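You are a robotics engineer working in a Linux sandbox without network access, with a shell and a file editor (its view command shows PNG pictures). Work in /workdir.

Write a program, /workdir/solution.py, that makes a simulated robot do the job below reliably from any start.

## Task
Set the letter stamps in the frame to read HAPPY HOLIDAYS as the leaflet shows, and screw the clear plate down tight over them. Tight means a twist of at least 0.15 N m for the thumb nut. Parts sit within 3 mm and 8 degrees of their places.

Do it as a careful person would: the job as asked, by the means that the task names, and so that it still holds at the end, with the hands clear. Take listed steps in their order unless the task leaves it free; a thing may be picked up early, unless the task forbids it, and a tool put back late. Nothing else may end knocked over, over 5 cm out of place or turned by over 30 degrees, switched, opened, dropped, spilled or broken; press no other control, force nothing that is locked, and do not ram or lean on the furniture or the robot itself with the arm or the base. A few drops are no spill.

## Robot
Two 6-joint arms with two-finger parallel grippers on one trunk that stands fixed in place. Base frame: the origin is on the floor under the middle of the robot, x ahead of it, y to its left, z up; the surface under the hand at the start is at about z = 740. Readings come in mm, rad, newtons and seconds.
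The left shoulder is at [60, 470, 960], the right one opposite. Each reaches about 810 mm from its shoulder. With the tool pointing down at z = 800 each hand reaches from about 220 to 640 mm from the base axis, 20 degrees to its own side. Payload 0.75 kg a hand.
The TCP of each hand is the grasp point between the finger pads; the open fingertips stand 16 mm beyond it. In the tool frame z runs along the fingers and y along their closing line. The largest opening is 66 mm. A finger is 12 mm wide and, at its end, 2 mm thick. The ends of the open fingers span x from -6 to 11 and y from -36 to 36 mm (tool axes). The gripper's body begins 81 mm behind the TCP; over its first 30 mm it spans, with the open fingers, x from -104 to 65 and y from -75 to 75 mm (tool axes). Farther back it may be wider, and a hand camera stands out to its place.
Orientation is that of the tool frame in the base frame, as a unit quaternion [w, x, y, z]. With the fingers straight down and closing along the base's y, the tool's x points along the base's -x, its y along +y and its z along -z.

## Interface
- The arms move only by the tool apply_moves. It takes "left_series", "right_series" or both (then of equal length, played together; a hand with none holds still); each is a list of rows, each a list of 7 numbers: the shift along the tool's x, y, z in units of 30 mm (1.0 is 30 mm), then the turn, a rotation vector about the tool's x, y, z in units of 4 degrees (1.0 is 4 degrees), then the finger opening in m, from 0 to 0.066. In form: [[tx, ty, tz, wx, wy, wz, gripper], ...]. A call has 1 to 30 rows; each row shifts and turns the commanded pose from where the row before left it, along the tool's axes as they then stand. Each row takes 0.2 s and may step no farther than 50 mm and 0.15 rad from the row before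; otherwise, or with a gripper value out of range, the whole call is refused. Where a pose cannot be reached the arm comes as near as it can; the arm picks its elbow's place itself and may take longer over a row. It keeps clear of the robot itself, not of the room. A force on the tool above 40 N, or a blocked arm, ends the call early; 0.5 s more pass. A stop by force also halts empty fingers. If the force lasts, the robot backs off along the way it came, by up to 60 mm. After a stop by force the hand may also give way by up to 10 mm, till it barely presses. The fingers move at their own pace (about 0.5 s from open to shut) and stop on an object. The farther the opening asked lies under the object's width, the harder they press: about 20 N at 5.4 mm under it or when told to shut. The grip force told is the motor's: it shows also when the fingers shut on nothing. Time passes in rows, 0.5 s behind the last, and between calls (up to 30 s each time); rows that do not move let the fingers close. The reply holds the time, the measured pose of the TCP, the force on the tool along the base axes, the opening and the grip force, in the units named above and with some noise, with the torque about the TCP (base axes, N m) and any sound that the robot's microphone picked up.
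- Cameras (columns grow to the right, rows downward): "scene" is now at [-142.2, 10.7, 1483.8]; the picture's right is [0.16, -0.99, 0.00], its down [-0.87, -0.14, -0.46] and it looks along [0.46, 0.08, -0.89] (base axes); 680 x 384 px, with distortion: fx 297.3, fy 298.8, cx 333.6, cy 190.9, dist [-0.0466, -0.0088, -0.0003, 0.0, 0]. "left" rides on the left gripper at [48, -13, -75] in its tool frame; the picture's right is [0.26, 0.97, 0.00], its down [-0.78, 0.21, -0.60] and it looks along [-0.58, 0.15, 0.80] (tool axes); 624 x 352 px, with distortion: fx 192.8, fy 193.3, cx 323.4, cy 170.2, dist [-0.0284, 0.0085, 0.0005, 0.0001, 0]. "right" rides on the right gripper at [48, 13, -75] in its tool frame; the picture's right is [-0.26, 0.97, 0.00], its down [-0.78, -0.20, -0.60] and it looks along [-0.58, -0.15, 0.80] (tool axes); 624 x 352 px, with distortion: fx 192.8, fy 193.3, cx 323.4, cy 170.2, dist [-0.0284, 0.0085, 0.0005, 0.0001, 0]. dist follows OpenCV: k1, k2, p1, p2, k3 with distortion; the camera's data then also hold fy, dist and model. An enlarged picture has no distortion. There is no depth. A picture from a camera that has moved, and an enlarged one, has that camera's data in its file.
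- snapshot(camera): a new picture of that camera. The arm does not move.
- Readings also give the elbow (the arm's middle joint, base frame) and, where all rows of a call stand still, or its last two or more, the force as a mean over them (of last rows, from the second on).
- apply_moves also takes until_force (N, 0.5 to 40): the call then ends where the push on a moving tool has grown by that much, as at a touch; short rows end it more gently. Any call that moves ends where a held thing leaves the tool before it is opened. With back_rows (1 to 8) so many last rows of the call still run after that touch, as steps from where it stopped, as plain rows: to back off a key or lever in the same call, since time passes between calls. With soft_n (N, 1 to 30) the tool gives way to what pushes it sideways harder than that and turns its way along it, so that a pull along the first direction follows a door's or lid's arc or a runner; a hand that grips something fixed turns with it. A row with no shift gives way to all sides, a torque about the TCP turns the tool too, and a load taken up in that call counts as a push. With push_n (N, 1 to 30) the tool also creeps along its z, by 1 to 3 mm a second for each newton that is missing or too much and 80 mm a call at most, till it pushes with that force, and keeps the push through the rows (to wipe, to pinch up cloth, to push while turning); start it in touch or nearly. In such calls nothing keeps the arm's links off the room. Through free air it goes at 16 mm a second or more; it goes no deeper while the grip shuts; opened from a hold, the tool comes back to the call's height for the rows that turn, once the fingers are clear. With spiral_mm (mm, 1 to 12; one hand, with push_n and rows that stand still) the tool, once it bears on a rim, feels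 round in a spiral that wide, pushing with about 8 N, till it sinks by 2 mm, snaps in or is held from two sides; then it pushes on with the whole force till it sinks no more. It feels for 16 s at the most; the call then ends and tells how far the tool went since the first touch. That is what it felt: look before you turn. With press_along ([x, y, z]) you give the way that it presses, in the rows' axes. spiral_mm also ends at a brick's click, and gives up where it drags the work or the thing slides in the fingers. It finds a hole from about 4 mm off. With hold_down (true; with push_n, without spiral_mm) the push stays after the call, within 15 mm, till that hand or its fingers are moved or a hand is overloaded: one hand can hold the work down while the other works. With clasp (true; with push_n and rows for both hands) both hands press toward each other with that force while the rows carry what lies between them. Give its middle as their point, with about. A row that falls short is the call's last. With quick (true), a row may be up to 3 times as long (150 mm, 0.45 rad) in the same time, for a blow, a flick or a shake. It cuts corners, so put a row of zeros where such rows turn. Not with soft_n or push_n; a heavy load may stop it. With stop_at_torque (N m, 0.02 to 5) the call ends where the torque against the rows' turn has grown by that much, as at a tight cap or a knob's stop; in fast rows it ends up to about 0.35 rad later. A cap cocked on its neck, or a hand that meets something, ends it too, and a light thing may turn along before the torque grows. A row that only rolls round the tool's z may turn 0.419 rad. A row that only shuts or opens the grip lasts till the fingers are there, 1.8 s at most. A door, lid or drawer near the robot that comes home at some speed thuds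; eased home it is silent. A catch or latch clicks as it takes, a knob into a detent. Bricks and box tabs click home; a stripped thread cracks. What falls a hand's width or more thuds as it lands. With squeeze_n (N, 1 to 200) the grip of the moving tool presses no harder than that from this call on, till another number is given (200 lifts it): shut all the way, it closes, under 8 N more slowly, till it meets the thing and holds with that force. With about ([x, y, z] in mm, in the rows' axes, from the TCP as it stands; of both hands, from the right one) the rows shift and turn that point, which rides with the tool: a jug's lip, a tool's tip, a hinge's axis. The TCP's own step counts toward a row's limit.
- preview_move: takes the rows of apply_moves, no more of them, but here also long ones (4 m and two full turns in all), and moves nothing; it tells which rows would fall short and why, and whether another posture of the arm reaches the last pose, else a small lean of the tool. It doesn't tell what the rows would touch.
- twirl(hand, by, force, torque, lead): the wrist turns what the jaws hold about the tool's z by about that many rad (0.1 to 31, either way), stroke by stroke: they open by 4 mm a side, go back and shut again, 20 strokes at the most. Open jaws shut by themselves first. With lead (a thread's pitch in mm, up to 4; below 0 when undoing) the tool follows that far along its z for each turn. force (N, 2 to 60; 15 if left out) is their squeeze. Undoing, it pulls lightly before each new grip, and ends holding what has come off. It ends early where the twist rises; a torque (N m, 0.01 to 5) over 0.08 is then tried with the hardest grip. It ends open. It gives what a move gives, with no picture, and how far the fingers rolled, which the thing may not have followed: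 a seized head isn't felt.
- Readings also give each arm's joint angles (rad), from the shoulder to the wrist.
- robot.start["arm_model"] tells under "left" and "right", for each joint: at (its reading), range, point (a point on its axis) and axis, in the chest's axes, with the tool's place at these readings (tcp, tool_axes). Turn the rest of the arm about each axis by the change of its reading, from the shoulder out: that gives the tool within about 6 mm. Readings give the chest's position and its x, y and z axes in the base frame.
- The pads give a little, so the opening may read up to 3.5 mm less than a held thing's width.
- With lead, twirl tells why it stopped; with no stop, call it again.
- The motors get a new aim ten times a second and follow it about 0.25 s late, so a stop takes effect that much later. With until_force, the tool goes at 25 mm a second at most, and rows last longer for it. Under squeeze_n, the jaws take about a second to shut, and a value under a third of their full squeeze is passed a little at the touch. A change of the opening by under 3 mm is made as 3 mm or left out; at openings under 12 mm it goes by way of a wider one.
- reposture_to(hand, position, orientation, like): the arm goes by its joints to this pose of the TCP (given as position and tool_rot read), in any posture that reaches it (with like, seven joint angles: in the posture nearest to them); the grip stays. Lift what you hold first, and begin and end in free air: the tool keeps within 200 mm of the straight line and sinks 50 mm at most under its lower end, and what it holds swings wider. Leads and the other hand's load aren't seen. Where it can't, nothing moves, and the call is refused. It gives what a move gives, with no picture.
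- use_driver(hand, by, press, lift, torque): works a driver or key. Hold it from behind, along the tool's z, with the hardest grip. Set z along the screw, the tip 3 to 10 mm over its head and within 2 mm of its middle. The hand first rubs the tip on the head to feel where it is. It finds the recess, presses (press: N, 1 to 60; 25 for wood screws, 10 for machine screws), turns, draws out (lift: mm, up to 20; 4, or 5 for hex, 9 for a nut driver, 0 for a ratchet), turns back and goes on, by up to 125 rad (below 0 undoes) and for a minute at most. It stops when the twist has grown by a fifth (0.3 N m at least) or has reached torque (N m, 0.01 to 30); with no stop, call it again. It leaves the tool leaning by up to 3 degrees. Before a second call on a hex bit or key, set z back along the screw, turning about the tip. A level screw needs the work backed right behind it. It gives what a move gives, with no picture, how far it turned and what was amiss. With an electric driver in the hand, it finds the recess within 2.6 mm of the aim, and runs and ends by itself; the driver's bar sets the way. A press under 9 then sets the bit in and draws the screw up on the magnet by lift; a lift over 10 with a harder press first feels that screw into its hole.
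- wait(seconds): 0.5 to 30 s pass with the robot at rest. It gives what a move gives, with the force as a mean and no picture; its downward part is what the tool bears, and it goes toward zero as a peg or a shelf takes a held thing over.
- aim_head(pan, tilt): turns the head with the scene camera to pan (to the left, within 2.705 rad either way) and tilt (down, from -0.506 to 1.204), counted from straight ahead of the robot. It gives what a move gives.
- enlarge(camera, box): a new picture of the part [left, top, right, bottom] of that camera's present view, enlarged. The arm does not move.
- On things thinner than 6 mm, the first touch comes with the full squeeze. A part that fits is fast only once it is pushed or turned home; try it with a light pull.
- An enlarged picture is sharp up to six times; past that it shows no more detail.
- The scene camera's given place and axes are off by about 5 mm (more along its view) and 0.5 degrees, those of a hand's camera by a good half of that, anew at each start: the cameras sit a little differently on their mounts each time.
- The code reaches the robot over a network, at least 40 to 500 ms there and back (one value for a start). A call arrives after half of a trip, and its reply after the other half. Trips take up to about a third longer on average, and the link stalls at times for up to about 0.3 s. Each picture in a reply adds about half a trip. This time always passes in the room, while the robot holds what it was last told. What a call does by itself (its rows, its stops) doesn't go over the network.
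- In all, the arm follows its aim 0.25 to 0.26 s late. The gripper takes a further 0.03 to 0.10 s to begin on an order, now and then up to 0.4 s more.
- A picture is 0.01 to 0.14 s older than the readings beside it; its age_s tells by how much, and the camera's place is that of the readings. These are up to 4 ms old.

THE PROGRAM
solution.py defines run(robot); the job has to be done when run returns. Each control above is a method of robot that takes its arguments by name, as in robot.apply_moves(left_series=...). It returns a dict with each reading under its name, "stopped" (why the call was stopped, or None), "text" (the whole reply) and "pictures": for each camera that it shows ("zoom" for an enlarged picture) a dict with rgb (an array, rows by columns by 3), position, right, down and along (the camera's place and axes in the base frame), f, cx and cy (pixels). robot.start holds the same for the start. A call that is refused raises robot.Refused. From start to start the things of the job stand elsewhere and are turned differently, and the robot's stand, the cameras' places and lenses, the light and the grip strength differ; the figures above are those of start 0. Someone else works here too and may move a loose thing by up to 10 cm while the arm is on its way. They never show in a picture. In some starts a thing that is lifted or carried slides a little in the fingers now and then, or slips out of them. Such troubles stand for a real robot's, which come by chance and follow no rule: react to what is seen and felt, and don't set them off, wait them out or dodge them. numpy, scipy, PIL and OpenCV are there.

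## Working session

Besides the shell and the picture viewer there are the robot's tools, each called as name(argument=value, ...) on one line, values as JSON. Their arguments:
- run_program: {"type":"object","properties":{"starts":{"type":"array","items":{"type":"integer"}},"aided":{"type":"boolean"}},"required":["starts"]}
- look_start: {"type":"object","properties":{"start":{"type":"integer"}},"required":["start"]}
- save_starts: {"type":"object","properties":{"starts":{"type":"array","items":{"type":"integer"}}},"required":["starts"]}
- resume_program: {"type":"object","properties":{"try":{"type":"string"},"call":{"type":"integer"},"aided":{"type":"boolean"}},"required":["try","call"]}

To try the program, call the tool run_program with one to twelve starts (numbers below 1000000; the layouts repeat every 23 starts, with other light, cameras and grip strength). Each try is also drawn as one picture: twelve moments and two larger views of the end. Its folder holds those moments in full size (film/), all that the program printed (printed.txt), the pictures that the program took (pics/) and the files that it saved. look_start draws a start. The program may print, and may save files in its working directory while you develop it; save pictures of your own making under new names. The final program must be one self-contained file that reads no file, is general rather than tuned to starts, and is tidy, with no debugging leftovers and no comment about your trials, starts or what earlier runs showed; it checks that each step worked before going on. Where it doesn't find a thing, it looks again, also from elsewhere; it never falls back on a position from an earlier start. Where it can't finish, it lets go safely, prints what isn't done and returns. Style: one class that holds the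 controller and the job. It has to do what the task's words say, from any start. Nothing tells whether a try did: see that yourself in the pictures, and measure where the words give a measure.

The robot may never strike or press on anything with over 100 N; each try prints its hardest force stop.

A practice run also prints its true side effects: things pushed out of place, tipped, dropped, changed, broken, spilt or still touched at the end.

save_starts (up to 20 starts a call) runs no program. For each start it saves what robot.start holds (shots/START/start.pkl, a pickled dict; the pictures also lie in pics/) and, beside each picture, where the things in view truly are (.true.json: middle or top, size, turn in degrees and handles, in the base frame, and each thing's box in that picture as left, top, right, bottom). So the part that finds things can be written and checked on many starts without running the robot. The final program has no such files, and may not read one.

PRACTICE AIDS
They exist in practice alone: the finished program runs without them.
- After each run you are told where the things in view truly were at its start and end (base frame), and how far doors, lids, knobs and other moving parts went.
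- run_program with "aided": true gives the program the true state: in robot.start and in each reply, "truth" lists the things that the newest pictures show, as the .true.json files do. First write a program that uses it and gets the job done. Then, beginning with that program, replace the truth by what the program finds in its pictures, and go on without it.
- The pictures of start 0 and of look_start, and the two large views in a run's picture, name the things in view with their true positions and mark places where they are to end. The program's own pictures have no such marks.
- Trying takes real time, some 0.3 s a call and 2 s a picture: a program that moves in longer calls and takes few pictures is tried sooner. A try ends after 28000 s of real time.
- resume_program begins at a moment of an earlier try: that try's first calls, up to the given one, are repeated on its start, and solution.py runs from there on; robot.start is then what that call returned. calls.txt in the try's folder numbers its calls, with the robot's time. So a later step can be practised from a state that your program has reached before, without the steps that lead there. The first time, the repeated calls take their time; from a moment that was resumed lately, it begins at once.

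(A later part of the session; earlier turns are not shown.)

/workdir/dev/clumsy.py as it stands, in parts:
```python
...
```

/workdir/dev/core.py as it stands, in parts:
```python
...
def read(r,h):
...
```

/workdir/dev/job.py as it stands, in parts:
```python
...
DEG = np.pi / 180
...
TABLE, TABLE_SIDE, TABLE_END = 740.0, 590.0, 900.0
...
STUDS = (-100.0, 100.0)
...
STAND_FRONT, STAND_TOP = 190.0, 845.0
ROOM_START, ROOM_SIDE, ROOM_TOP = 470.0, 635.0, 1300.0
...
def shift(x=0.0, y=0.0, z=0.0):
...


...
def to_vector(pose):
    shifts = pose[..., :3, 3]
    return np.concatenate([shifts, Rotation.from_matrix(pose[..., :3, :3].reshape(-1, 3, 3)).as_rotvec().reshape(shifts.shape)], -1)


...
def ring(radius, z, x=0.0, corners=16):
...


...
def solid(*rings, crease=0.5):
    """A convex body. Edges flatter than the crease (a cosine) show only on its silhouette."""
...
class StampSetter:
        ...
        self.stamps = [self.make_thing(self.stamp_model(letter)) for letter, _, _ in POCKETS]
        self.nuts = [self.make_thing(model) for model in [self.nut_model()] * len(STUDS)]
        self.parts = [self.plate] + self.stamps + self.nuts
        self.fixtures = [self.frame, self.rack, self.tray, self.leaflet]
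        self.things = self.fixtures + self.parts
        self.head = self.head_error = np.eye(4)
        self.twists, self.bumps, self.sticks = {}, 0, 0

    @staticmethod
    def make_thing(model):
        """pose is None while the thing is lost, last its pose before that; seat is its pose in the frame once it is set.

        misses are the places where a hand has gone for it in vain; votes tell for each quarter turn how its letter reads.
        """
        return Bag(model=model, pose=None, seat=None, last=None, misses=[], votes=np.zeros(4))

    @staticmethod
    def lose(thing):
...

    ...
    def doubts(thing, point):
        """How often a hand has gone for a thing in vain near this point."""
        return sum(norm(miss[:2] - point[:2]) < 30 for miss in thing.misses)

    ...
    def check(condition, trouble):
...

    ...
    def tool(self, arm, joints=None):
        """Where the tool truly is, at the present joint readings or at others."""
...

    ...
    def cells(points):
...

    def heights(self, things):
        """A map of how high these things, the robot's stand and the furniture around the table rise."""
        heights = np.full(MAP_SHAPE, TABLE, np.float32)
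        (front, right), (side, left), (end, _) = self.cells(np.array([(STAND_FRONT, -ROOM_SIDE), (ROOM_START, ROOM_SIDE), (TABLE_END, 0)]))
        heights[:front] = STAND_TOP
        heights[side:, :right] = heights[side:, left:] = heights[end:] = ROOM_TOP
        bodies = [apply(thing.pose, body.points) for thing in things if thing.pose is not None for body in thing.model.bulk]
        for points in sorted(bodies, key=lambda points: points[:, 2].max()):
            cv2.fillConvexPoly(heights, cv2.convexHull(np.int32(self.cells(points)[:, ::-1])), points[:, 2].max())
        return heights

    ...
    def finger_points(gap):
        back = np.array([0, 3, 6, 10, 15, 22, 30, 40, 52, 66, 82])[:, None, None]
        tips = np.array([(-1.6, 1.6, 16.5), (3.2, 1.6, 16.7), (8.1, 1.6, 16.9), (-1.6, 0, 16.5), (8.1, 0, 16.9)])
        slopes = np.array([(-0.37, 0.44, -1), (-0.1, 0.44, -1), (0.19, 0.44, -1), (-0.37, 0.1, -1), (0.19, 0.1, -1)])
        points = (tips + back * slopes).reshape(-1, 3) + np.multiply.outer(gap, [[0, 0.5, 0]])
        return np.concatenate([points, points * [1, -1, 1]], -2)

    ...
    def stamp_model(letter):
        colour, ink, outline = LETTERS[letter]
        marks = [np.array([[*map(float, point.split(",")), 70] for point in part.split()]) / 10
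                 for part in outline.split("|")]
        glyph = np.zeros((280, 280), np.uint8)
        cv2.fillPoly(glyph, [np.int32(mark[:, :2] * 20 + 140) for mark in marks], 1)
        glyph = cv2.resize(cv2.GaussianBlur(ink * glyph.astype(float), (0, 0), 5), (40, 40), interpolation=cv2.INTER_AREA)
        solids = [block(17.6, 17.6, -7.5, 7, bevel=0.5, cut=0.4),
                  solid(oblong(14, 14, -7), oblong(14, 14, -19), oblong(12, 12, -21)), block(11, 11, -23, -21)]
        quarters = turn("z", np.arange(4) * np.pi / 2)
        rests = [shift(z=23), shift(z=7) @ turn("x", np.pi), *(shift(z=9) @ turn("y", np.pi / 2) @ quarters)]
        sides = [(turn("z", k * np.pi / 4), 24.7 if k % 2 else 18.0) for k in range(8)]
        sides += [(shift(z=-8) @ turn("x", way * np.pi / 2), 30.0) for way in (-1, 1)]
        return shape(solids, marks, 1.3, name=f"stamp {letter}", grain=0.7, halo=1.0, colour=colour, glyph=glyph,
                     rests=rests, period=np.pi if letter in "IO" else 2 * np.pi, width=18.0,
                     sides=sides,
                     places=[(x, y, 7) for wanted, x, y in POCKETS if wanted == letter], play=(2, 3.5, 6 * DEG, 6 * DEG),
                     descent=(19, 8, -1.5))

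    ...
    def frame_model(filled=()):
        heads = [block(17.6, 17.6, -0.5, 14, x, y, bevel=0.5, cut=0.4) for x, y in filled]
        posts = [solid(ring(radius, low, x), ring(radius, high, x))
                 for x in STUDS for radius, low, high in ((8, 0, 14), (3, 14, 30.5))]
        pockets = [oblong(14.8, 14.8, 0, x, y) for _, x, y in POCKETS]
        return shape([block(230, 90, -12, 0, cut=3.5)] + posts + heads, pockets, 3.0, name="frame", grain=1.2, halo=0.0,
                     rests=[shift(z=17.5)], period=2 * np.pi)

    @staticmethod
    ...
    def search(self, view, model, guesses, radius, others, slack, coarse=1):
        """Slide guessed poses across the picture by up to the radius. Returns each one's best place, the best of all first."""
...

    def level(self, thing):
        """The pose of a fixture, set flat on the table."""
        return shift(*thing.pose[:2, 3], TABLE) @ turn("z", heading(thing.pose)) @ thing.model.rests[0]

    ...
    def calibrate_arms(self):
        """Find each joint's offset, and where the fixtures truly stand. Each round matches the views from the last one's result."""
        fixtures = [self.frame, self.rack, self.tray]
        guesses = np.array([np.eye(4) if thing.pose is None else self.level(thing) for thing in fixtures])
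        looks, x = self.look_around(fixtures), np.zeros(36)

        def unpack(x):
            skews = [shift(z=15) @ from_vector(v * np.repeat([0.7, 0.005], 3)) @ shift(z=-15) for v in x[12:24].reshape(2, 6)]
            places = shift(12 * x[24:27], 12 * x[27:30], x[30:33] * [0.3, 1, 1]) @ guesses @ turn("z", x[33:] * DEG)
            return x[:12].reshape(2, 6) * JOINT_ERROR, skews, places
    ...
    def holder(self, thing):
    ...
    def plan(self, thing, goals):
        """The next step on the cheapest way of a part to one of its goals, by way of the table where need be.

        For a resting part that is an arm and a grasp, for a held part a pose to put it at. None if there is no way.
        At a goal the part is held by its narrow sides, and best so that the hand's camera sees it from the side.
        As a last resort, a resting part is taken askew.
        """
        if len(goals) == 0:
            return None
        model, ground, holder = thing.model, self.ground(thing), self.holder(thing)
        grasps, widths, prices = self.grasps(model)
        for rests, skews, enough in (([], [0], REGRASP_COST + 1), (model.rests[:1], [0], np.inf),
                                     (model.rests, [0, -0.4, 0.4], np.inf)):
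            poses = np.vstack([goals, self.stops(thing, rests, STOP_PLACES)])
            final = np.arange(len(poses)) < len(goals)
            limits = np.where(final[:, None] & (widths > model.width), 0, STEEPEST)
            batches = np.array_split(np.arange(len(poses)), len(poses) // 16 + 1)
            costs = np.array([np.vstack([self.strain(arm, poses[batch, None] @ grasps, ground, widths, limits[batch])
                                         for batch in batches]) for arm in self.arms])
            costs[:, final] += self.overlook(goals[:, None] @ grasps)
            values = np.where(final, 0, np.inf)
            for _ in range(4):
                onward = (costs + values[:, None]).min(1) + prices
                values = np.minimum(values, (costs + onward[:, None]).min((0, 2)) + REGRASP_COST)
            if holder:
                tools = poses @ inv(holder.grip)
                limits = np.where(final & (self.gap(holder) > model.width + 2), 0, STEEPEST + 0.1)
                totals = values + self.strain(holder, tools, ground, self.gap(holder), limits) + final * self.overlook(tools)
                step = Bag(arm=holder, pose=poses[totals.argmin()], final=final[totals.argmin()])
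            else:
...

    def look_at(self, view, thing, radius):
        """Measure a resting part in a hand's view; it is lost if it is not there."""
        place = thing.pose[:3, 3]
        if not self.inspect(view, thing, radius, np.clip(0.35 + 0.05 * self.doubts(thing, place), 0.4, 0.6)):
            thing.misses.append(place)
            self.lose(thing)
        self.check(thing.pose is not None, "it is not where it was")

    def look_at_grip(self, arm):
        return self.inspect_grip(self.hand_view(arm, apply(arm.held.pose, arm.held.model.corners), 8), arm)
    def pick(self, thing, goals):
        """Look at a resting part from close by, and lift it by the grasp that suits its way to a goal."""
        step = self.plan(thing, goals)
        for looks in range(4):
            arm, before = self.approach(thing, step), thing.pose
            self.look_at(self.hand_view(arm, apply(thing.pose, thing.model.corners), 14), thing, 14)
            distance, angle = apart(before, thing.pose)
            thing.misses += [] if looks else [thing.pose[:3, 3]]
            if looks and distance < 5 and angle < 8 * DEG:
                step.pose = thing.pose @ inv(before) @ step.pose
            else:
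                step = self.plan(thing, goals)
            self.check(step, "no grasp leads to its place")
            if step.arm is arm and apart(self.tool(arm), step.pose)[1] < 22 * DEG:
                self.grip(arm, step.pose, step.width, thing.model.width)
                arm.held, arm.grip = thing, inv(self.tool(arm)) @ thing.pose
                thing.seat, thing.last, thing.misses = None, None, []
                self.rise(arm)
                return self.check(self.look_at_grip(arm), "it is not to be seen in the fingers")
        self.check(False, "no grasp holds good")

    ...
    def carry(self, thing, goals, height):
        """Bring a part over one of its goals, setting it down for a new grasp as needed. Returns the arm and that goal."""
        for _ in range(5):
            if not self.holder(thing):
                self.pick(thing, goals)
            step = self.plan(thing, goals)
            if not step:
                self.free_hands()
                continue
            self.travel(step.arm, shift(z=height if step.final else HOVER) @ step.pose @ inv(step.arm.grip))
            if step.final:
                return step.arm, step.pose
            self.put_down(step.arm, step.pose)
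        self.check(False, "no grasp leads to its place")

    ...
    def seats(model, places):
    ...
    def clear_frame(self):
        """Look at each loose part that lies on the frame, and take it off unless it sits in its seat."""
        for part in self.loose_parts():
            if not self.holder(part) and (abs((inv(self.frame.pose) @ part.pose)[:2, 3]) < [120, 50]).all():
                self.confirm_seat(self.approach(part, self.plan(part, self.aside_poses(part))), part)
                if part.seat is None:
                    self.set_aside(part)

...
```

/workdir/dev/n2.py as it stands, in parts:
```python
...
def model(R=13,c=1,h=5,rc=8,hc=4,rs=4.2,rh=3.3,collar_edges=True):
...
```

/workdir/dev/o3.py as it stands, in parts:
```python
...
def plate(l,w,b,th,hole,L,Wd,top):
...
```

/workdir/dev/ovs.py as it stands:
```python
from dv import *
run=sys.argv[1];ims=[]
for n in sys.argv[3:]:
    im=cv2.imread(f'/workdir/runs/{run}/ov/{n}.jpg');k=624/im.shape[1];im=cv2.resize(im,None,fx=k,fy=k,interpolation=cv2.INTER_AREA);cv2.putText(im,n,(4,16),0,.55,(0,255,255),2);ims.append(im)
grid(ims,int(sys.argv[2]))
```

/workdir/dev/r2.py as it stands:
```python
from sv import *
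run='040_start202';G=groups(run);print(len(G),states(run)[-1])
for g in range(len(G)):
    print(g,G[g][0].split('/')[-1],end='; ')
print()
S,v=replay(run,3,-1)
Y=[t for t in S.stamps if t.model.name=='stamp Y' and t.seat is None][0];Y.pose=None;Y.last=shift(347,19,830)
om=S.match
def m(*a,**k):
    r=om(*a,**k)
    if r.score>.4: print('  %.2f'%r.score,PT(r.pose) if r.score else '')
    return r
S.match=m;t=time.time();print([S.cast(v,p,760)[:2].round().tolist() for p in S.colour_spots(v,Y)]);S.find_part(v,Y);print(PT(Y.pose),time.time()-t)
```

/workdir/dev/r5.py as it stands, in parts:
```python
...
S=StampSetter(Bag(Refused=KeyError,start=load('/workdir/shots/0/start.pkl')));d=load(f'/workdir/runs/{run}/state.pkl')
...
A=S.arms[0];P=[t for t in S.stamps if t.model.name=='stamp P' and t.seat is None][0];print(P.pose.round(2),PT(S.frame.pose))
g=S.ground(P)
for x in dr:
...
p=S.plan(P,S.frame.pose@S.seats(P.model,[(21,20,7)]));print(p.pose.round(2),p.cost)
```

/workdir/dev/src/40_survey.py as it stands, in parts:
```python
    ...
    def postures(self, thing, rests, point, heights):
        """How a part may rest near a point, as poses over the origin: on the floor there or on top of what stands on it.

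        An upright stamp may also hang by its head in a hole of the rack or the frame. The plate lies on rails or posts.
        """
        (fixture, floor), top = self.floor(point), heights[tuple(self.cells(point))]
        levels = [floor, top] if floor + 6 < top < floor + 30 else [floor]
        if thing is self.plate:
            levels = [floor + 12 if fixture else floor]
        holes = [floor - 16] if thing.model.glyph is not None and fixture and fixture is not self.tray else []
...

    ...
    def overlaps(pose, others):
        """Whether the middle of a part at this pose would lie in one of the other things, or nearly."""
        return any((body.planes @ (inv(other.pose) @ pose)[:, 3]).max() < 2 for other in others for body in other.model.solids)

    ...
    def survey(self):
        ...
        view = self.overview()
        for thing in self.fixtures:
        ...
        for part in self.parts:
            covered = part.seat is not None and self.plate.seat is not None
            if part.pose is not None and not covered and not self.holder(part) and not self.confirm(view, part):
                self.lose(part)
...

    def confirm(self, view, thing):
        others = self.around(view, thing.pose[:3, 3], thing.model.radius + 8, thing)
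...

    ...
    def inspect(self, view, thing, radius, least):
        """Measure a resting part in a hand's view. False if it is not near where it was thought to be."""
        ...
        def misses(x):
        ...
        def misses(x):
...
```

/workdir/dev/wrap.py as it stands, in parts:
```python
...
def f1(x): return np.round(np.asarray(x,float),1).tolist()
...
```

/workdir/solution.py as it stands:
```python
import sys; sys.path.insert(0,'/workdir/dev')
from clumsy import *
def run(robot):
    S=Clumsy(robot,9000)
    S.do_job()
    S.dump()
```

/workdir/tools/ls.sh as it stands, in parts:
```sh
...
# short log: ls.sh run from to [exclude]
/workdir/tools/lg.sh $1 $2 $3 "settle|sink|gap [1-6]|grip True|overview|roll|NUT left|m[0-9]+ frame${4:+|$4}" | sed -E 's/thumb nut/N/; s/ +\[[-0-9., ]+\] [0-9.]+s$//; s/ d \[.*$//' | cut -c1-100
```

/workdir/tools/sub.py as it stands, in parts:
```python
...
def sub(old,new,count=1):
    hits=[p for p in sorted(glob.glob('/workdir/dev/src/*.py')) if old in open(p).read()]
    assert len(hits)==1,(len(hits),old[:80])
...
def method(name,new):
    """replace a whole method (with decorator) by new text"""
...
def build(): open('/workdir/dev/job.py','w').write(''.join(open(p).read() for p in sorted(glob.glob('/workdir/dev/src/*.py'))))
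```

View /workdir/view/a.png

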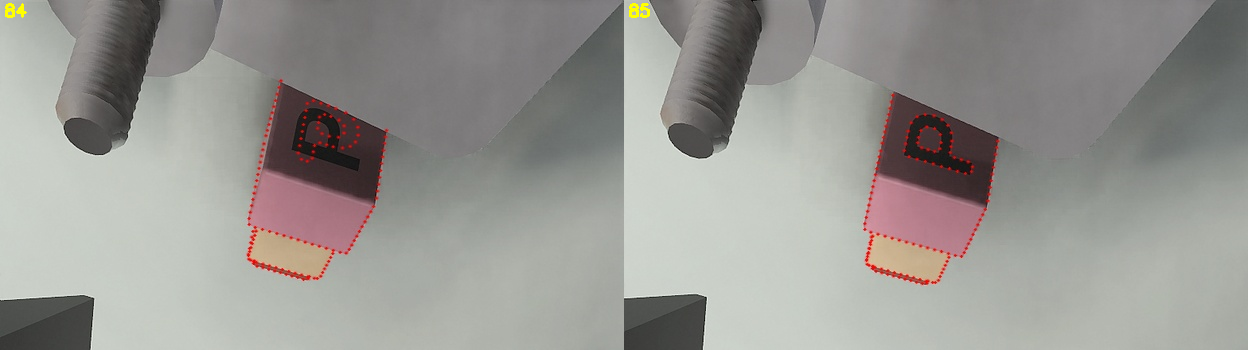

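View /workdir/runs/041_start210/film/10_511s.png

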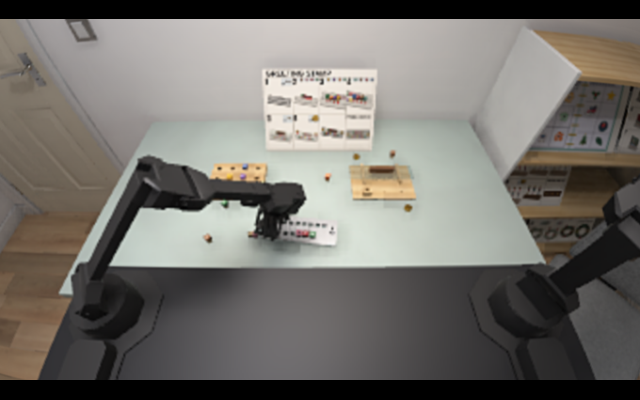

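```bash
cd /workdir; sed -n '730,760p' runs/041_start211/log.txt | cut -c1-150; echo ...; sed -n '760,900p' runs/041_start211/log.txt | grep -v "  m[0-9]\|settle" | cut -c1-150; grep -n SOUND runs/041_start211/log.txt
```

```text
[798 1340s]   m258 thumb nut 0.81 [317.2, 157.9, 815.0] y-170.6 t0.4 d [0.2, 0.3, -0.5] 0.1
[798 1340s]   grip True [0.3, 0.1, 12.7] moved [-0.2, 0.0, 0.6] [0.0, -0.0, -0.1]
[798 1340s]   m259 frame 0.80 [333.7, 56.8, 757.6] y-80.9 t0.0 d [-0.1, -0.1, 0.1] 0.1
[799 1342s] !!! DROPPING thumb nut [319.8, 158.5, 803.8] y-170.8 t0.3
[801 1344s] SOUND ['heard: thud']
[802 1345s] SOUND ['heard: thud']
[802 1346s] !!! TROUBLE it slipped out of the fingers
[803 1346s]   gap 11 10.9 0.1
[814 1358s] SURVEY thumb nut [336.5, 171.6, 770.0] y-53.4 t90.0
[814 1358s]   overview m260
[814 1358s]  plan thumb nut left lean 30 depth -2.5 w30  [-0.57, -0.86, 1.75, -0.71, 0.83, 2.09] 3.8s
[818 1374s]   m261 frame 0.71 [333.8, 56.6, 757.6] y-80.8 t0.0 d [0.1, -0.2, 0.1] 0.2
[818 1374s]   m262 frame 0.71 [333.8, 56.6, 757.6] y-80.8 t0.0 d [0.1, -0.2, 0.1] 0.2
[818 1374s]   m263 frame 0.71 [333.8, 56.6, 757.6] y-80.8 t0.0 d [0.1, -0.2, 0.1] 0.2
[818 1374s]   m264 thumb nut 0.21 [331.7, 169.1, 772.5] y-31.5 t89.2 d [-4.9, -2.5, 2.5] 24.6
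[818 1374s]   m265 thumb nut 0.14 [329.1, 174.7, 770.2] y-32.4 t90.3 d [-7.4, 3.1, 0.3] 14.3
[818 1374s]   m266 thumb nut 0.29 [328.7, 169.5, 781.8] y71.9 t92.4 d [-7.8, -2.1, 11.9] 158.4
[818 1374s] !!! TROUBLE it is not where it was
[829 1386s] SURVEY thumb nut [336.5, 171.6, 770.0] y-53.5 t90.0
[829 1386s]   overview m267
[829 1386s]  plan thumb nut left lean 30 depth -2.5 w30  [-0.57, -0.86, 1.75, -0.71, 0.83, 2.09] 3.7s
[833 1409s]   m268 frame 0.79 [334.2, 56.6, 757.5] y-80.8 t0.0 d [0.4, 0.0, 0.0] 0.0
[833 1409s]   m269 thumb nut 0.22 [331.7, 169.6, 773.1] y-32.2 t89.0 d [-4.8, -2.0, 3.1] 24.8
[833 1409s]   m270 thumb nut 0.15 [327.8, 176.8, 768.5] y-24.4 t104.5 d [-8.7, 5.2, -1.5] 33.3
[833 1409s]   m271 thumb nut 0.09 [326.2, 172.6, 764.8] y-98.3 t34.1 d [-10.4, 1.0, -5.2] 162.7
[833 1409s] !!! TROUBLE it is not where it was
[844 1420s] SURVEY thumb nut None
[844 1420s]   overview m272
[844 1420s]  SEEK thumb nut [321.7, 159.2, 803.9] y-170.8 t0.5
[849 1439s]   m273 thumb nut 0.31 [333.0, 210.5, 757.5] y-1.6 t3.2 d [2.2, 1.7, -2.5] 3.6
[849 1439s]   m274 thumb nut 0.38 [331.6, 209.6, 761.1] y0.1 t23.5 d [0.8, 0.7, 1.1] 17.8
...
[854 1448s]  SOUGHT [325.2, 167.1, 790.2] y-0.7 t29.6
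[854 1448s]  plan thumb nut left lean -20 depth 3.5 w25  [-0.69, -0.94, 1.75, -0.46, 0.78, -1.18] 0.4s
[857 1456s]  SEAT thumb nut False [-109.7, 9.4, 31.9] y80.3 t29.7
[857 1456s]  plan thumb nut left lean -20 depth 3.5 w25  [-0.69, -0.94, 1.75, -0.47, 0.78, -1.18] 0.3s
[860 1458s]  plan thumb nut left lean -20 depth 3.5 w25  [-0.69, -0.94, 1.75, -0.47, 0.78, -1.18] 0.4s
[863 1463s]   gap 0.0 24.3 27.3
[865 1465s]   grip True [0.5, 0.1, 12.4] moved [-0.0, 0.6, 0.0] [-0.1, 0.1, 0.1]
[865 1465s]  plan thumb nut left lean 10 True [300.0, 330.0, 749.0] y30.0 t0.0 [-0.66, -1.04, 2.14, 0.34, 0.56, -2.25] 0.3s
[868 1469s]   grip True [0.5, 0.1, 12.4] moved [0.0, 0.0, 0.0] [-0.0, 0.1, -0.0]
[870 1472s]   sink 2.5 miss [0.2, -0.5, 2.5] F [-4.1, 0.3, 11.2]
[871 1475s]   gap 35 35.2 0.1
[872 1477s]  plan thumb nut right lean -10 depth 3.5 w25  [0.52, -0.47, 0.88, 0.14, 1.11, 1.93] 4.4s
[872 1477s]  plan thumb nut left lean 10 depth 3.5 w25  [-0.67, -1.05, 2.14, 0.34, 0.56, -2.25] 0.1s
[872 1477s]  plan thumb nut left lean 10 depth 3.5 w25  [-0.67, -1.05, 2.14, 0.34, 0.56, -2.25] 0.1s
[875 1482s]  plan thumb nut left lean 10 depth 3.5 w25  [-0.67, -1.05, 2.14, 0.33, 0.58, -2.24] 0.1s
[878 1486s]   gap 0.0 24.3 27.1
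[880 1488s]   grip True [-0.3, 0.1, 13.3] moved [-0.5, -0.5, 0.3] [1.3, 0.0, -0.1]
[880 1488s]  plan thumb nut left lean 10 True [318.0, 155.3, 789.8] y-170.8 t0.0 [-0.81, -0.94, 1.71, -0.21, 0.77, 1.55] 0.2s
[884 1499s]   grip True [-0.4, 0.1, 13.7] moved [-0.2, 0.0, 0.4] [-0.1, -0.1, -0.1]
[887 1502s]   grip True [-0.2, 0.0, 13.4] moved [0.2, -0.1, -0.4] [0.1, 0.3, 0.2]
[891 1507s]   sink 2.5 miss [0.2, -0.4, 0.5] F [-1.3, 0.5, -1.5]
[892 1509s]   sink 2.5 miss [-0.1, -1.0, 2.9] F [-2.9, 2.2, 2.3]
[893 1510s]   gap 35 35.2 0.2
[895 1512s]  SEAT thumb nut True [-100.4, 0.2, 35.3] y-89.9 t0.3
[903 1529s]   gap 0.0 24.3 26.8
[903 1529s]  NUT left 7.1 [317.3, 155.4, 793.4] y-170.5 t0.3 [] []
[905 1537s]   roll 5.24 q 2.847 T -0.08 24.3 [317.5, 154.9, 804.2] False
[906 1538s]   gap 38 37.1 0.1
[910 1545s]   gap 0.0 24.3 27.0
[910 1545s]  NUT left 5.8 [317.3, 155.0, 792.1] y-169.8 t0.1 [] []
[912 1551s]   roll 5.24 q 2.830 T 0.02 24.3 [317.7, 155.5, 803.8] False
[913 1552s]   gap 38 37.1 0.1
[917 1559s]   gap 0.0 24.3 26.7
[917 1559s]  NUT left 5.0 [318.3, 155.3, 791.3] y-168.7 t0.2 [] []
[918 1563s]   roll 5.24 q 2.815 T 0.01 24.3 [318.0, 155.2, 804.1] False
[919 1564s]   gap 38 37.1 0.0
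[924 1571s]   gap 0.0 24.3 26.7
[924 1571s]  NUT left 4.2 [318.2, 155.4, 790.5] y-167.9 t0.2 [] []
[925 1575s]   roll 5.24 q 2.807 T -0.06 24.3 [318.1, 155.2, 801.9] False
[926 1576s]   gap 38 37.1 0.0
[931 1584s]   gap 0.0 24.3 26.7
[931 1584s]  NUT left 3.3 [318.0, 155.3, 789.6] y-167.6 t0.2 [] []
[932 1588s]   roll 5.24 q 2.807 T -0.05 24.3 [318.2, 155.2, 801.9] False
[933 1589s]   gap 38 37.1 0.0
[937 1595s]   gap 0.0 24.3 26.7
[937 1595s]  NUT left 2.5 [318.2, 155.5, 788.8] y-167.2 t0.3 [] []
[938 1600s]   roll 5.24 q 2.799 T -0.02 24.3 [317.2, 155.6, 801.4] False
[939 1601s]   gap 38 37.1 0.1
[943 1607s]   gap 0.0 24.3 27.0
[943 1607s]  NUT left 1.9 [317.3, 156.1, 788.2] y-166.3 t0.3 [] []
[946 1624s]   roll 5.24 q 2.785 T -0.00 24.3 [316.8, 156.3, 800.6] False
[947 1625s]   gap 38 37.1 0.0
[951 1631s]   gap 0.0 24.3 26.6
[951 1631s]  NUT left 0.8 [317.0, 156.0, 787.1] y-165.9 t0.3 [] []
[952 1631s] STOPPED apply_moves stopped in row 17 (left hand): the torque grew by the amount asked; the commanded pose is 
[952 1636s]   roll 5.24 q -1.301 T -0.25 24.3 [316.6, 156.2, 800.8] True
[953 1637s]   gap 38 37.1 0.1
[957 1640s]   gap 0.0 24.3 26.8
[957 1640s]  NUT left 0.7 [317.1, 156.1, 787.0] y-141.9 t0.2 [] []
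[958 1641s]   roll 0.01 q -1.302 T 0.01 24.3 [320.0, 158.0, 799.7] False
[959 1642s]   roll 0.01 q -1.295 T 0.17 24.3 [320.0, 158.0, 799.7] False
[960 1643s]   roll 0.01 q -1.286 T 0.13 24.3 [320.1, 158.0, 799.7] False
[961 1643s]   roll 0.01 q -1.275 T 0.16 24.3 [320.1, 157.9, 799.7] False
[962 1644s]   roll 0.01 q -1.265 T 0.21 24.3 [320.1, 157.9, 799.8] False
[963 1645s]   roll 0.01 q -1.251 T 0.21 24.3 [320.2, 157.9, 799.8] False
[964 1646s]   roll 0.01 q -1.241 T 0.23 24.3 [320.2, 157.8, 799.8] False
[965 1646s]   gap 38 37.4 0.1
[966 1647s]  TIGHT 0.23
[968 1649s]  SEAT thumb nut True [-99.6, -0.4, 29.8] y-93.8 t0.3
[968 1649s] ===== screw_on (100.0, 0, 32)
[968 1649s]  plan thumb nut right lean 0 depth 3.5 w25  [0.58, -0.41, 0.76, -0.04, 1.24, 2.07] 3.4s
[968 1649s]  plan thumb nut right lean 0 depth 3.5 w25  [0.58, -0.41, 0.76, -0.04, 1.24, 2.07] 3.0s
[974 1675s]  plan thumb nut right lean -21 depth -2.5 w25  [0.47, -0.56, 1.14, 0.29, 0.74, 1.74] 1.5s
[977 1682s]   gap 0.0 0.0 18.8
[977 1682s] !!! TROUBLE the fingers have missed it
[978 1683s]   gap 11 10.9 0.0
[979 1685s]  plan thumb nut right lean -21 depth -2.5 w25  [0.47, -0.56, 1.14, 0.29, 0.74, 1.74] 1.2s
[979 1685s]  plan thumb nut right lean -21 depth -2.5 w25  [0.47, -0.56, 1.14, 0.29, 0.74, 1.74] 1.1s
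[982 1689s] !!! TROUBLE it is not where it was
[993 1700s] SURVEY tray [562.1, -235.3, 747.8] y-91.9 t0.1; thumb nut None
[993 1700s]   overview m311
[993 1700s]  SEEK thumb nut [318.6, 159.1, 806.7] y9.2 t0.6
734:[801 1344s] SOUND ['heard: thud']
735:[802 1345s] SOUND ['heard: thud']
```

```bash
cd /workdir; sed -n '876,900p' runs/041_start211/log.txt | cut -c1-150; grep -n "SURVEY" runs/041_start211/log.txt | head -2 | tr ';' '\n' | grep -i "nut\|tray\|plate"; grep -n "thumb nut" runs/041_start211/log.txt | grep -v "  m[0-9]" | head -20 | cut -c1-140; cd dev; python3 ovs.py 041_start211 2 305 306 307 308
```

```text
[968 1649s] ===== screw_on (100.0, 0, 32)
[968 1649s]  plan thumb nut right lean 0 depth 3.5 w25  [0.58, -0.41, 0.76, -0.04, 1.24, 2.07] 3.4s
[968 1649s]  plan thumb nut right lean 0 depth 3.5 w25  [0.58, -0.41, 0.76, -0.04, 1.24, 2.07] 3.0s
[974 1675s]   m305 thumb nut 0.14 [549.5, -164.0, 768.7] y-173.2 t90.5 d [14.7, 5.0, -2.6] 1.9
[974 1675s]   m306 thumb nut 0.21 [549.5, -166.9, 770.1] y-132.7 t106.6 d [14.7, 2.1, -1.2] 36.1
[974 1675s]   m307 thumb nut 0.48 [549.9, -176.1, 755.0] y144.3 t68.0 d [15.1, -7.1, -16.2] 138.9
[974 1675s]  plan thumb nut right lean -21 depth -2.5 w25  [0.47, -0.56, 1.14, 0.29, 0.74, 1.74] 1.5s
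[975 1679s]   settle 0 [-0.7, -0.9, 0.3] -> [-0.7, -0.9, 0.3] 0.21
[976 1681s]   settle 0 [0.3, -0.3, -0.4] -> [0.3, -0.3, -0.4] 0.31
[977 1682s]   gap 0.0 0.0 18.8
[977 1682s] !!! TROUBLE the fingers have missed it
[978 1683s]   gap 11 10.9 0.0
[979 1685s]  plan thumb nut right lean -21 depth -2.5 w25  [0.47, -0.56, 1.14, 0.29, 0.74, 1.74] 1.2s
[979 1685s]  plan thumb nut right lean -21 depth -2.5 w25  [0.47, -0.56, 1.14, 0.29, 0.74, 1.74] 1.1s
[982 1689s]   m308 thumb nut 0.13 [562.3, -172.7, 756.5] y146.6 t71.3 d [12.4, 3.4, 1.4] 4.4
[982 1689s]   m309 thumb nut 0.27 [561.6, -170.0, 763.2] y169.6 t84.1 d [11.7, 6.1, 8.1] 17.2
[982 1689s]   m310 thumb nut 0.35 [562.0, -170.3, 758.6] y-178.1 t97.8 d [12.1, 5.8, 3.6] 79.5
[982 1689s] !!! TROUBLE it is not where it was
[993 1700s] SURVEY tray [562.1, -235.3, 747.8] y-91.9 t0.1; thumb nut None
[993 1700s]   overview m311
[993 1700s]  SEEK thumb nut [318.6, 159.1, 806.7] y9.2 t0.6
[998 1721s]   m312 thumb nut 0.26 [313.9, 63.3, 770.8] y11.2 t2.0 d [1.7, 3.2, -7.3] 11.4
[998 1721s]   m313 thumb nut 0.20 [308.9, 67.6, 783.3] y18.2 t17.9 d [-3.3, 7.5, 5.2] 40.5
[998 1721s]   m314 thumb nut 0.34 [308.8, 53.9, 775.8] y-10.4 t80.7 d [-3.4, -6.2, -2.3] 106.2
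[1002 1730s]   m315 thumb nut 0.09 [532.2, 251.0, 786.1] y-13.7 t2.1 d [2.9, 0.5, 1.0] 13.9
 clear plate [583.2, -239.3, 777.4] y90.3 t0.0
 thumb nut [402.2, -350.2, 749.0] y14.3 t0.0
 thumb nut [670.8, -197.8, 749.0] y0.1 t0.0
49:[82 154s] SURVEY leaflet [702.4, -6.9, 745.6] y-88.7 t0.0; clear plate [583.2, -239.3, 777.4] y90.3 t0.0; stamp H [643.1, 431.8, 763.0] y
638:[669 1126s]  plan thumb nut right lean 30 depth 0.5 w25  [0.05, -0.88, 1.94, 0.85, 0.71, -2.22] 0.1s
639:[669 1126s]  plan thumb nut right lean 30 depth 0.5 w25  [0.47, -0.33, 0.75, -0.2, 0.65, 0.34] 0.1s
640:[669 1126s]  plan thumb nut right lean 30 depth 0.5 w25  [0.05, -0.88, 1.94, 0.85, 0.71, -2.22] 0.1s
642:[672 1132s]  plan thumb nut right lean 30 depth 0.5 w25  [0.05, -0.87, 1.91, 0.81, 0.74, -2.24] 0.1s
648:[679 1142s]  plan thumb nut right lean 30 True [318.8, 157.6, 790.0] y9.2 t0.1 [1.14, -0.32, 0.6, 0.22, 0.84, -0.43] 0.1s
652:[684 1151s] !!! DROPPING thumb nut [318.5, 157.2, 800.0] y9.0 t0.1
655:[699 1167s] SURVEY thumb nut [534.8, -168.9, 771.3] y-173.4 t90.0
657:[699 1167s]  plan thumb nut right lean -10 depth 3.5 w25  [0.52, -0.47, 0.88, 0.14, 1.11, 1.93] 3.4s
658:[699 1167s]  plan thumb nut right lean 30 depth 0.5 w25  [0.47, -0.33, 0.75, -0.2, 0.65, 0.34] 0.1s
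659:[699 1167s]  plan thumb nut right lean 30 depth 0.5 w25  [0.47, -0.33, 0.75, -0.2, 0.65, 0.34] 0.2s
661:[703 1191s]  plan thumb nut right lean 30 depth 0.5 w25  [0.46, -0.33, 0.77, -0.17, 0.64, 0.29] 0.1s
667:[709 1199s]  plan thumb nut right lean 30 True [319.2, 157.8, 789.7] y69.1 t0.0 [1.14, -0.33, 0.62, 0.19, 0.81, -0.41] 0.3s
679:[726 1223s]  plan thumb nut right lean 30 True [319.3, 158.0, 789.7] y69.1 t0.0 [1.16, -0.35, 0.66, 0.14, 0.78, -0.39] 0.2s
689:[737 1235s]  plan thumb nut right lean 10 False [420.0, 0.0, 749.0] y120.0 t0.0 [0.88, -0.33, 0.66, 0.12, 1.17, -1.48] 2.6s
695:[746 1251s]  plan thumb nut left lean 10 depth 3.5 w25  [-0.97, -0.37, 0.76, 0.16, 1.05, -0.77] 0.3s
697:[752 1272s]  plan thumb nut left lean 10 depth 3.5 w25  [-0.97, -0.37, 0.76, 0.16, 1.05, -0.76] 0.2s
703:[757 1279s]  plan thumb nut left lean 10 True [319.6, 158.1, 789.6] y39.1 t0.0 [-0.82, -0.97, 1.77, -0.18, 0.68, 0.99] 0.3s
719:[785 1322s]  plan thumb nut right lean -10 depth 3.5 w25  [0.52, -0.47, 0.88, 0.14, 1.11, 1.93] 3.9s
720:[785 1322s]  plan thumb nut left lean 11 depth 3.5 w25  [-0.68, -1.05, 2.15, 0.36, 0.58, -2.18] 0.2s
```

View /workdir/view/a.png

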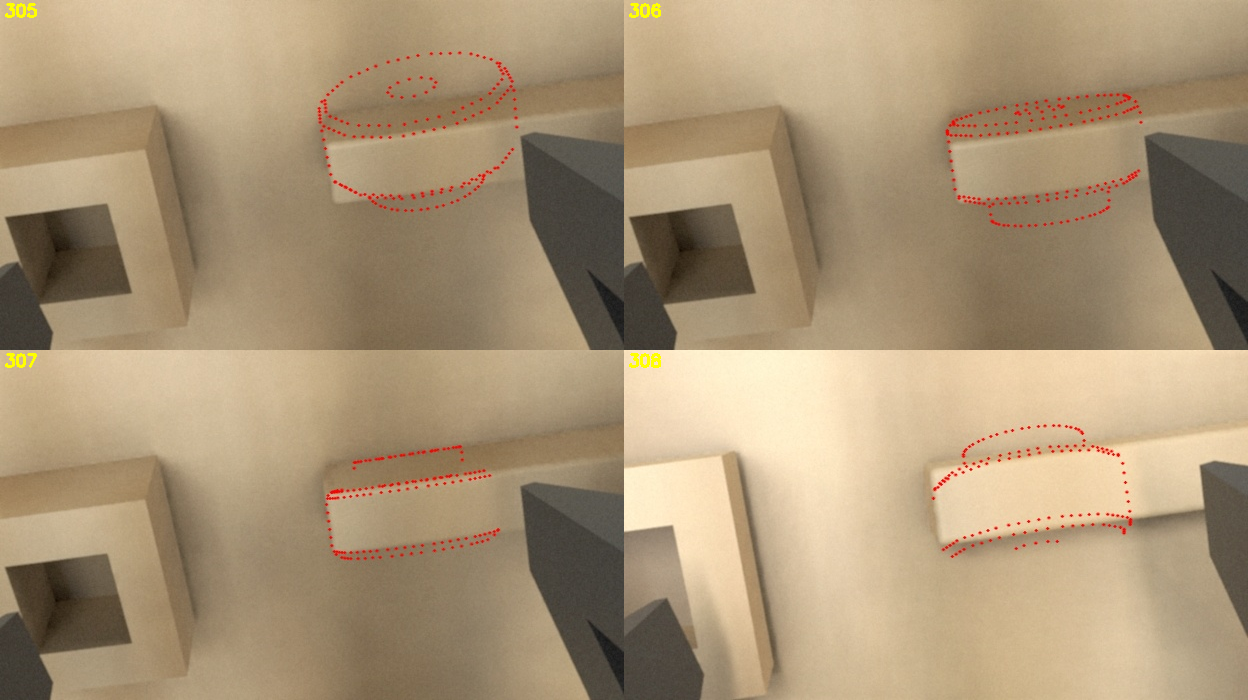

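```bash
cd /workdir; cat > /tmp/e.py <<'E'
import sys;sys.path.insert(0,'/workdir/tools')
from sub import *
sub('''        tips = np.array([(-1.6, 1.6, 16.5), (3.2, 1.6, 16.7), (8.1, 1.6, 16.9), (-1.6, 0, 16.5), (8.1, 0, 16.9)])
        slopes = np.array([(-0.37, 0.44, -1), (-0.1, 0.44, -1), (0.19, 0.44, -1), (-0.37, 0.1, -1), (0.19, 0.1, -1)])
''','''        across, outward = np.transpose([(0, 0), (0, 0.5), (0, 1), (0.5, 1), (1, 1), (1, 0.5), (1, 0)])
        tips = np.c_[9.7 * across - 1.6, 1.6 * outward, 16.5 + 0.4 * across]
        slopes = np.c_[0.56 * across - 0.37, 0.1 + 0.34 * outward, np.full(7, -1)]
''')
sub('''name="frame", grain=1.2, halo=0.0,
                     rests=[shift(z=17.5)], period=2 * np.pi)''','''name="frame", grain=1.2, halo=0.0,
                     clear=[solid(ring(5.5, 14, x), ring(5.5, 30.5, x)) for x in STUDS], rests=[shift(z=17.5)],
                     period=2 * np.pi)''')
sub("misses are the places where a hand has gone for it in vain;","misses are the poses where it was sought or gripped in vain;")
sub("norm(miss[:2] - point[:2]) < 30 for miss","norm(miss[:2, 3] - point[:2]) < 30 for miss")
method('look_at','''
    def look_at(self, view, thing, radius):
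        """Measure a resting part in a hand's view; it is lost if it is not there."""
        before = thing.pose
        if not self.inspect(view, thing, radius, np.clip(0.35 + 0.05 * self.doubts(thing, before[:3, 3]), 0.4, 0.6)):
            thing.misses.append(before)
            self.lose(thing)
        self.check(thing.pose is not None, "it is not where it was")
''')
sub('''            thing.misses += [] if looks else [thing.pose[:3, 3]]
''','')
sub('''            self.check(step, "no grasp leads to its place")
            if step.arm is arm and apart(self.tool(arm), step.pose)[1] < 22 * DEG:
''','''            if not step:
                thing.misses.append(thing.pose)
            self.check(step, "no grasp leads to its place")
            if step.arm is arm and apart(self.tool(arm), step.pose)[1] < 22 * DEG:
                thing.misses.append(step.pose)
''')
sub('''                                                    for arm in self.arms]
                i, j, k = np.unravel_index''','''                                                    for arm in self.arms]
                for distances, angles in (apart(miss, tools) for miss in thing.misses[-6:]):
                    totals += 3 * (distances < 20) * np.exp(-(angles / 0.4) ** 2)
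                i, j, k = np.unravel_index''')
sub("        As a last resort, a resting part is taken askew.\n","        A grasp that has failed on it costs extra. As a last resort, a resting part is taken askew.\n")
sub('''            covered = part.seat is not None and self.plate.seat is not None
''','''            covered = part.seat is not None and (self.plate.pose is None or self.over_frame(self.plate))
''')
sub('''    def confirm(self, view, thing):''','''    def over_frame(self, part):
        return self.frame.pose is None or (abs((inv(self.frame.pose) @ part.pose)[:2, 3]) < [120, 50]).all()

    def confirm(self, view, thing):''')
sub("if not self.holder(part) and (abs((inv(self.frame.pose) @ part.pose)[:2, 3]) < [120, 50]).all():","if not self.holder(part) and self.over_frame(part):")
sub("floor + 6 < top < floor + 30","floor + 6 < top < floor + 33")
sub('''would lie in one of the other things, or nearly."""
        return any((body.planes @ (inv(other.pose) @ pose)[:, 3]).max() < 2 for other in others for body in other.model.solids)''','''would lie deep in one of the other things."""
        return any((body.planes @ (inv(other.pose) @ pose)[:, 3]).max() < -3.3
                   for other in others for body in other.model.solids)''')
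build()
E
python3 /tmp/e.py; cd dev; sed -i 's/^g=S.ground(P)/P.misses=[];g=S.ground(P)/' r5.py; cat >> r5.py <<'E'
for k in range(4):
    t=time.time();p=S.plan(P,S.frame.pose@S.seats(P.model,[(21,20,7)]));print(p.arm.name,f1(p.pose[:3,3]),f1(p.pose[:3,2]),f1(p.pose[:3,1]),p.width,p.cost,time.time()-t);P.misses.append(p.pose)
E
python3 r5.py | tail -20; python3 r2.py | tail -2
```

```text
250 [321.9, 176.9, 788.7] [-0.   -0.03 -0.    0.    0.    0.  ] fing [7.9] body [50.8] [[0.7, -0.1, -0.7, -0.16, 0.01, 0.0]]
251 [322.2, 175.9, 778.3] [ 0.    0.   -0.   -0.   -0.02  0.03] fing [-1.8] body [40.2] [[-4.4, 0.0, 19.4, -0.33, -0.55, 0.11]]
[[  0.04  -1.     0.01 322.23]
 [ -0.77  -0.03   0.64 175.88]
 [ -0.64  -0.03  -0.77 778.3 ]
 [  0.     0.     0.     1.  ]]
[[321.7, 111.8, 855.0], [321.2, 47.7, 931.8], [336.8, 91.3, 805.5], [317.6, 203.7, 907.1]]
252 [321.8, 177.5, 811.8] [-0.   -0.03 -0.01  0.    0.    0.  ] fing [31.6] body [73.3] [[0.7, -0.3, -1.4, -0.03, -0.05, -0.05]]
253 [322.1, 176.0, 802.1] [-0.   -0.02 -0.    0.    0.   -0.  ] fing [21.6] body [64.9] [[-1.4, 1.4, -1.0, -0.23, -0.05, -0.01]]
256 [320.8, 177.0, 791.6] [ 0.   -0.02 -0.01  0.   -0.    0.  ] fing [10.7] body [53.8] [[-2.5, 5.0, -0.2, -0.15, 0.01, -0.03]]
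257 [321.7, 176.2, 778.5] [ 0.    0.   -0.    0.   -0.03  0.03] fing [-1.8] body [40.3] [[-7.4, 3.7, 20.1, -0.62, -0.75, -0.06]]
258 [322.0, 176.0, 811.0] [-0.   -0.03  0.    0.   -0.   -0.  ] fing [30.5] body [72.5] [[3.4, -5.6, -1.0, 0.17, 0.08, 0.04]]
[[  0.01  -1.    -0.01 321.8 ]
 [ -1.    -0.01  -0.01 189.08]
 [  0.01   0.01  -1.   762.19]
 [  0.     0.     0.     1.  ]] 15.730046154851658
left [321.8, 189.1, 762.2] [-0.0, -0.0, -1.0] [-1.0, -0.0, 0.0] 18.0 15.730046154851658 3.919654130935669
left [321.9, 182.7, 762.2] [-0.0, -0.0, -1.0] [1.0, 0.0, -0.0] 18.0 15.730046154851658 3.9116477966308594
left [321.9, 184.4, 762.5] [-0.0, 0.3, -0.9] [-1.0, -0.0, 0.0] 18.0 17.947313419524253 3.794159173965454
left [321.8, 187.3, 762.5] [-0.0, -0.3, -0.9] [1.0, 0.0, -0.0] 18.0 18.095447087530168 3.606205940246582
  0.73 [367.6, 19.4, 763.2] y-162.4 t0.0
[348.7, 18.0, 779.2] y-74.3 t0.0 0.6873462200164795
```

```bash
cd /workdir; cat > tools/tidy.py <<'E'
import ast,re,collections
src=open('/workdir/dev/job.py').read();tree=ast.parse(src)
print('long',[(i+1,len(l)) for i,l in enumerate(src.split('\n')) if len(l)>130])
words=collections.Counter(re.findall(r'[A-Za-z_]\w*',src))
for n in ast.walk(tree):
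    if isinstance(n,ast.FunctionDef):
        if len(re.findall(r'\b'+n.name+r'\b[(,)]',src))<2 and n.name not in('run','__init__'): print('unused def',n.name)
        st={x.id for x in ast.walk(n) if isinstance(x,ast.Name) and isinstance(x.ctx,ast.Store)}|{a.arg for a in n.args.args}
        ld={x.id for x in ast.walk(n) if isinstance(x,ast.Name) and isinstance(x.ctx,ast.Load)}
        if st-ld-{'_'}: print('unused in',n.name,st-ld-{'_'})
for n in tree.body:
    if isinstance(n,ast.Assign):
        for x in ast.walk(n.targets[0]):
            if isinstance(x,ast.Name) and words[x.id]<2: print('unused const',x.id)
kw={k.arg for n in ast.walk(tree) if isinstance(n,ast.Call) and getattr(n.func,'id','') in('Bag','shape') for k in n.keywords if k.arg}
at={n.attr for n in ast.walk(tree) if isinstance(n,ast.Attribute) and isinstance(n.ctx,ast.Load)}
print('fields never read',kw-at)
print([l for l in src.split('\n') if re.search(r'start \d|trial|run \d|debug|open\(|pickle|truth',l)])
E
python3 tools/tidy.py; wc dev/job.py
```

```text
long [(102, 132), (441, 139), (1081, 132)]
unused in level {'self'}
fields never read {'clear'}
['    def measure(self, view, thing, trials, others, least, enough=0.55, model=None):', '        """Match a thing from ever wider trials of guesses, radius and slack. True if it is found."""', '        for guesses, radius, slack in trials:', '        trials = [(middle @ spins @ inv(middle) @ thing.pose, radius, RESTING),', '        found = self.measure(view, thing, trials, others, least)', '        trials = [(guesses, radius, slack), (self.level(self.frame)[None], 0, slack), (guesses, radius + 8, slack)]', '        if not self.measure(view, self.frame, trials, others, 0.4, 0.75, model):', '        trials = [(thing.pose[None], 3, FREE), (self.tool(arm) @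 pads @ swings @ inv(pads) @ arm.grip, 8, FREE),', '        seen = self.measure(view, thing, trials, view.fingers, 0.35, model=Bag(**{**vars(thing.model), "colour": None}))']
 1697 11810 97256 dev/job.py
```

```bash
cd /workdir; cat > /tmp/e.py <<'E'
import sys,re,glob;sys.path.insert(0,'/workdir/tools')
from sub import *
sub('''    return np.concatenate([shifts, Rotation.from_matrix(pose[..., :3, :3].reshape(-1, 3, 3)).as_rotvec().reshape(shifts.shape)], -1)
''','''    turns = Rotation.from_matrix(pose[..., :3, :3].reshape(-1, 3, 3)).as_rotvec()
    return np.concatenate([shifts, turns.reshape(shifts.shape)], -1)
''')
sub('''        (front, right), (side, left), (end, _) = self.cells(np.array([(STAND_FRONT, -ROOM_SIDE), (ROOM_START, ROOM_SIDE), (TABLE_END, 0)]))
''','''        bounds = np.array([(STAND_FRONT, -ROOM_SIDE), (ROOM_START, ROOM_SIDE), (TABLE_END, 0)])
        (front, right), (side, left), (end, _) = self.cells(bounds)
''')
sub('''        """Find each joint's offset, and where the fixtures truly stand. Each round matches the views from the last one's result."""''',
'''        """Find each joint's offset and where the fixtures truly stand, matching the views more closely in each round."""''')
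sub("    def level(self, thing):","    @staticmethod\n    def level(thing):")
sub('''rests=rests, period=np.pi if letter in "IO" else 2 * np.pi, width=18.0,
                     sides=sides,
''','''rests=rests, period=np.pi if letter in "IO" else 2 * np.pi, width=18.0, sides=sides,
''')
for p in glob.glob('/workdir/dev/src/*.py'):
    s=open(p).read();open(p,'w').write(s.replace('ever wider trials of guesses','ever wider searches, each of guesses').replace('trials','searches'))
build()
E
python3 /tmp/e.py; python3 tools/tidy.py; cp dev/job.py solution.py; cp dev/job.py dev/sol_v42.py; python3 -c "import solution"
```

```text
long []
fields never read {'clear'}
[]
```

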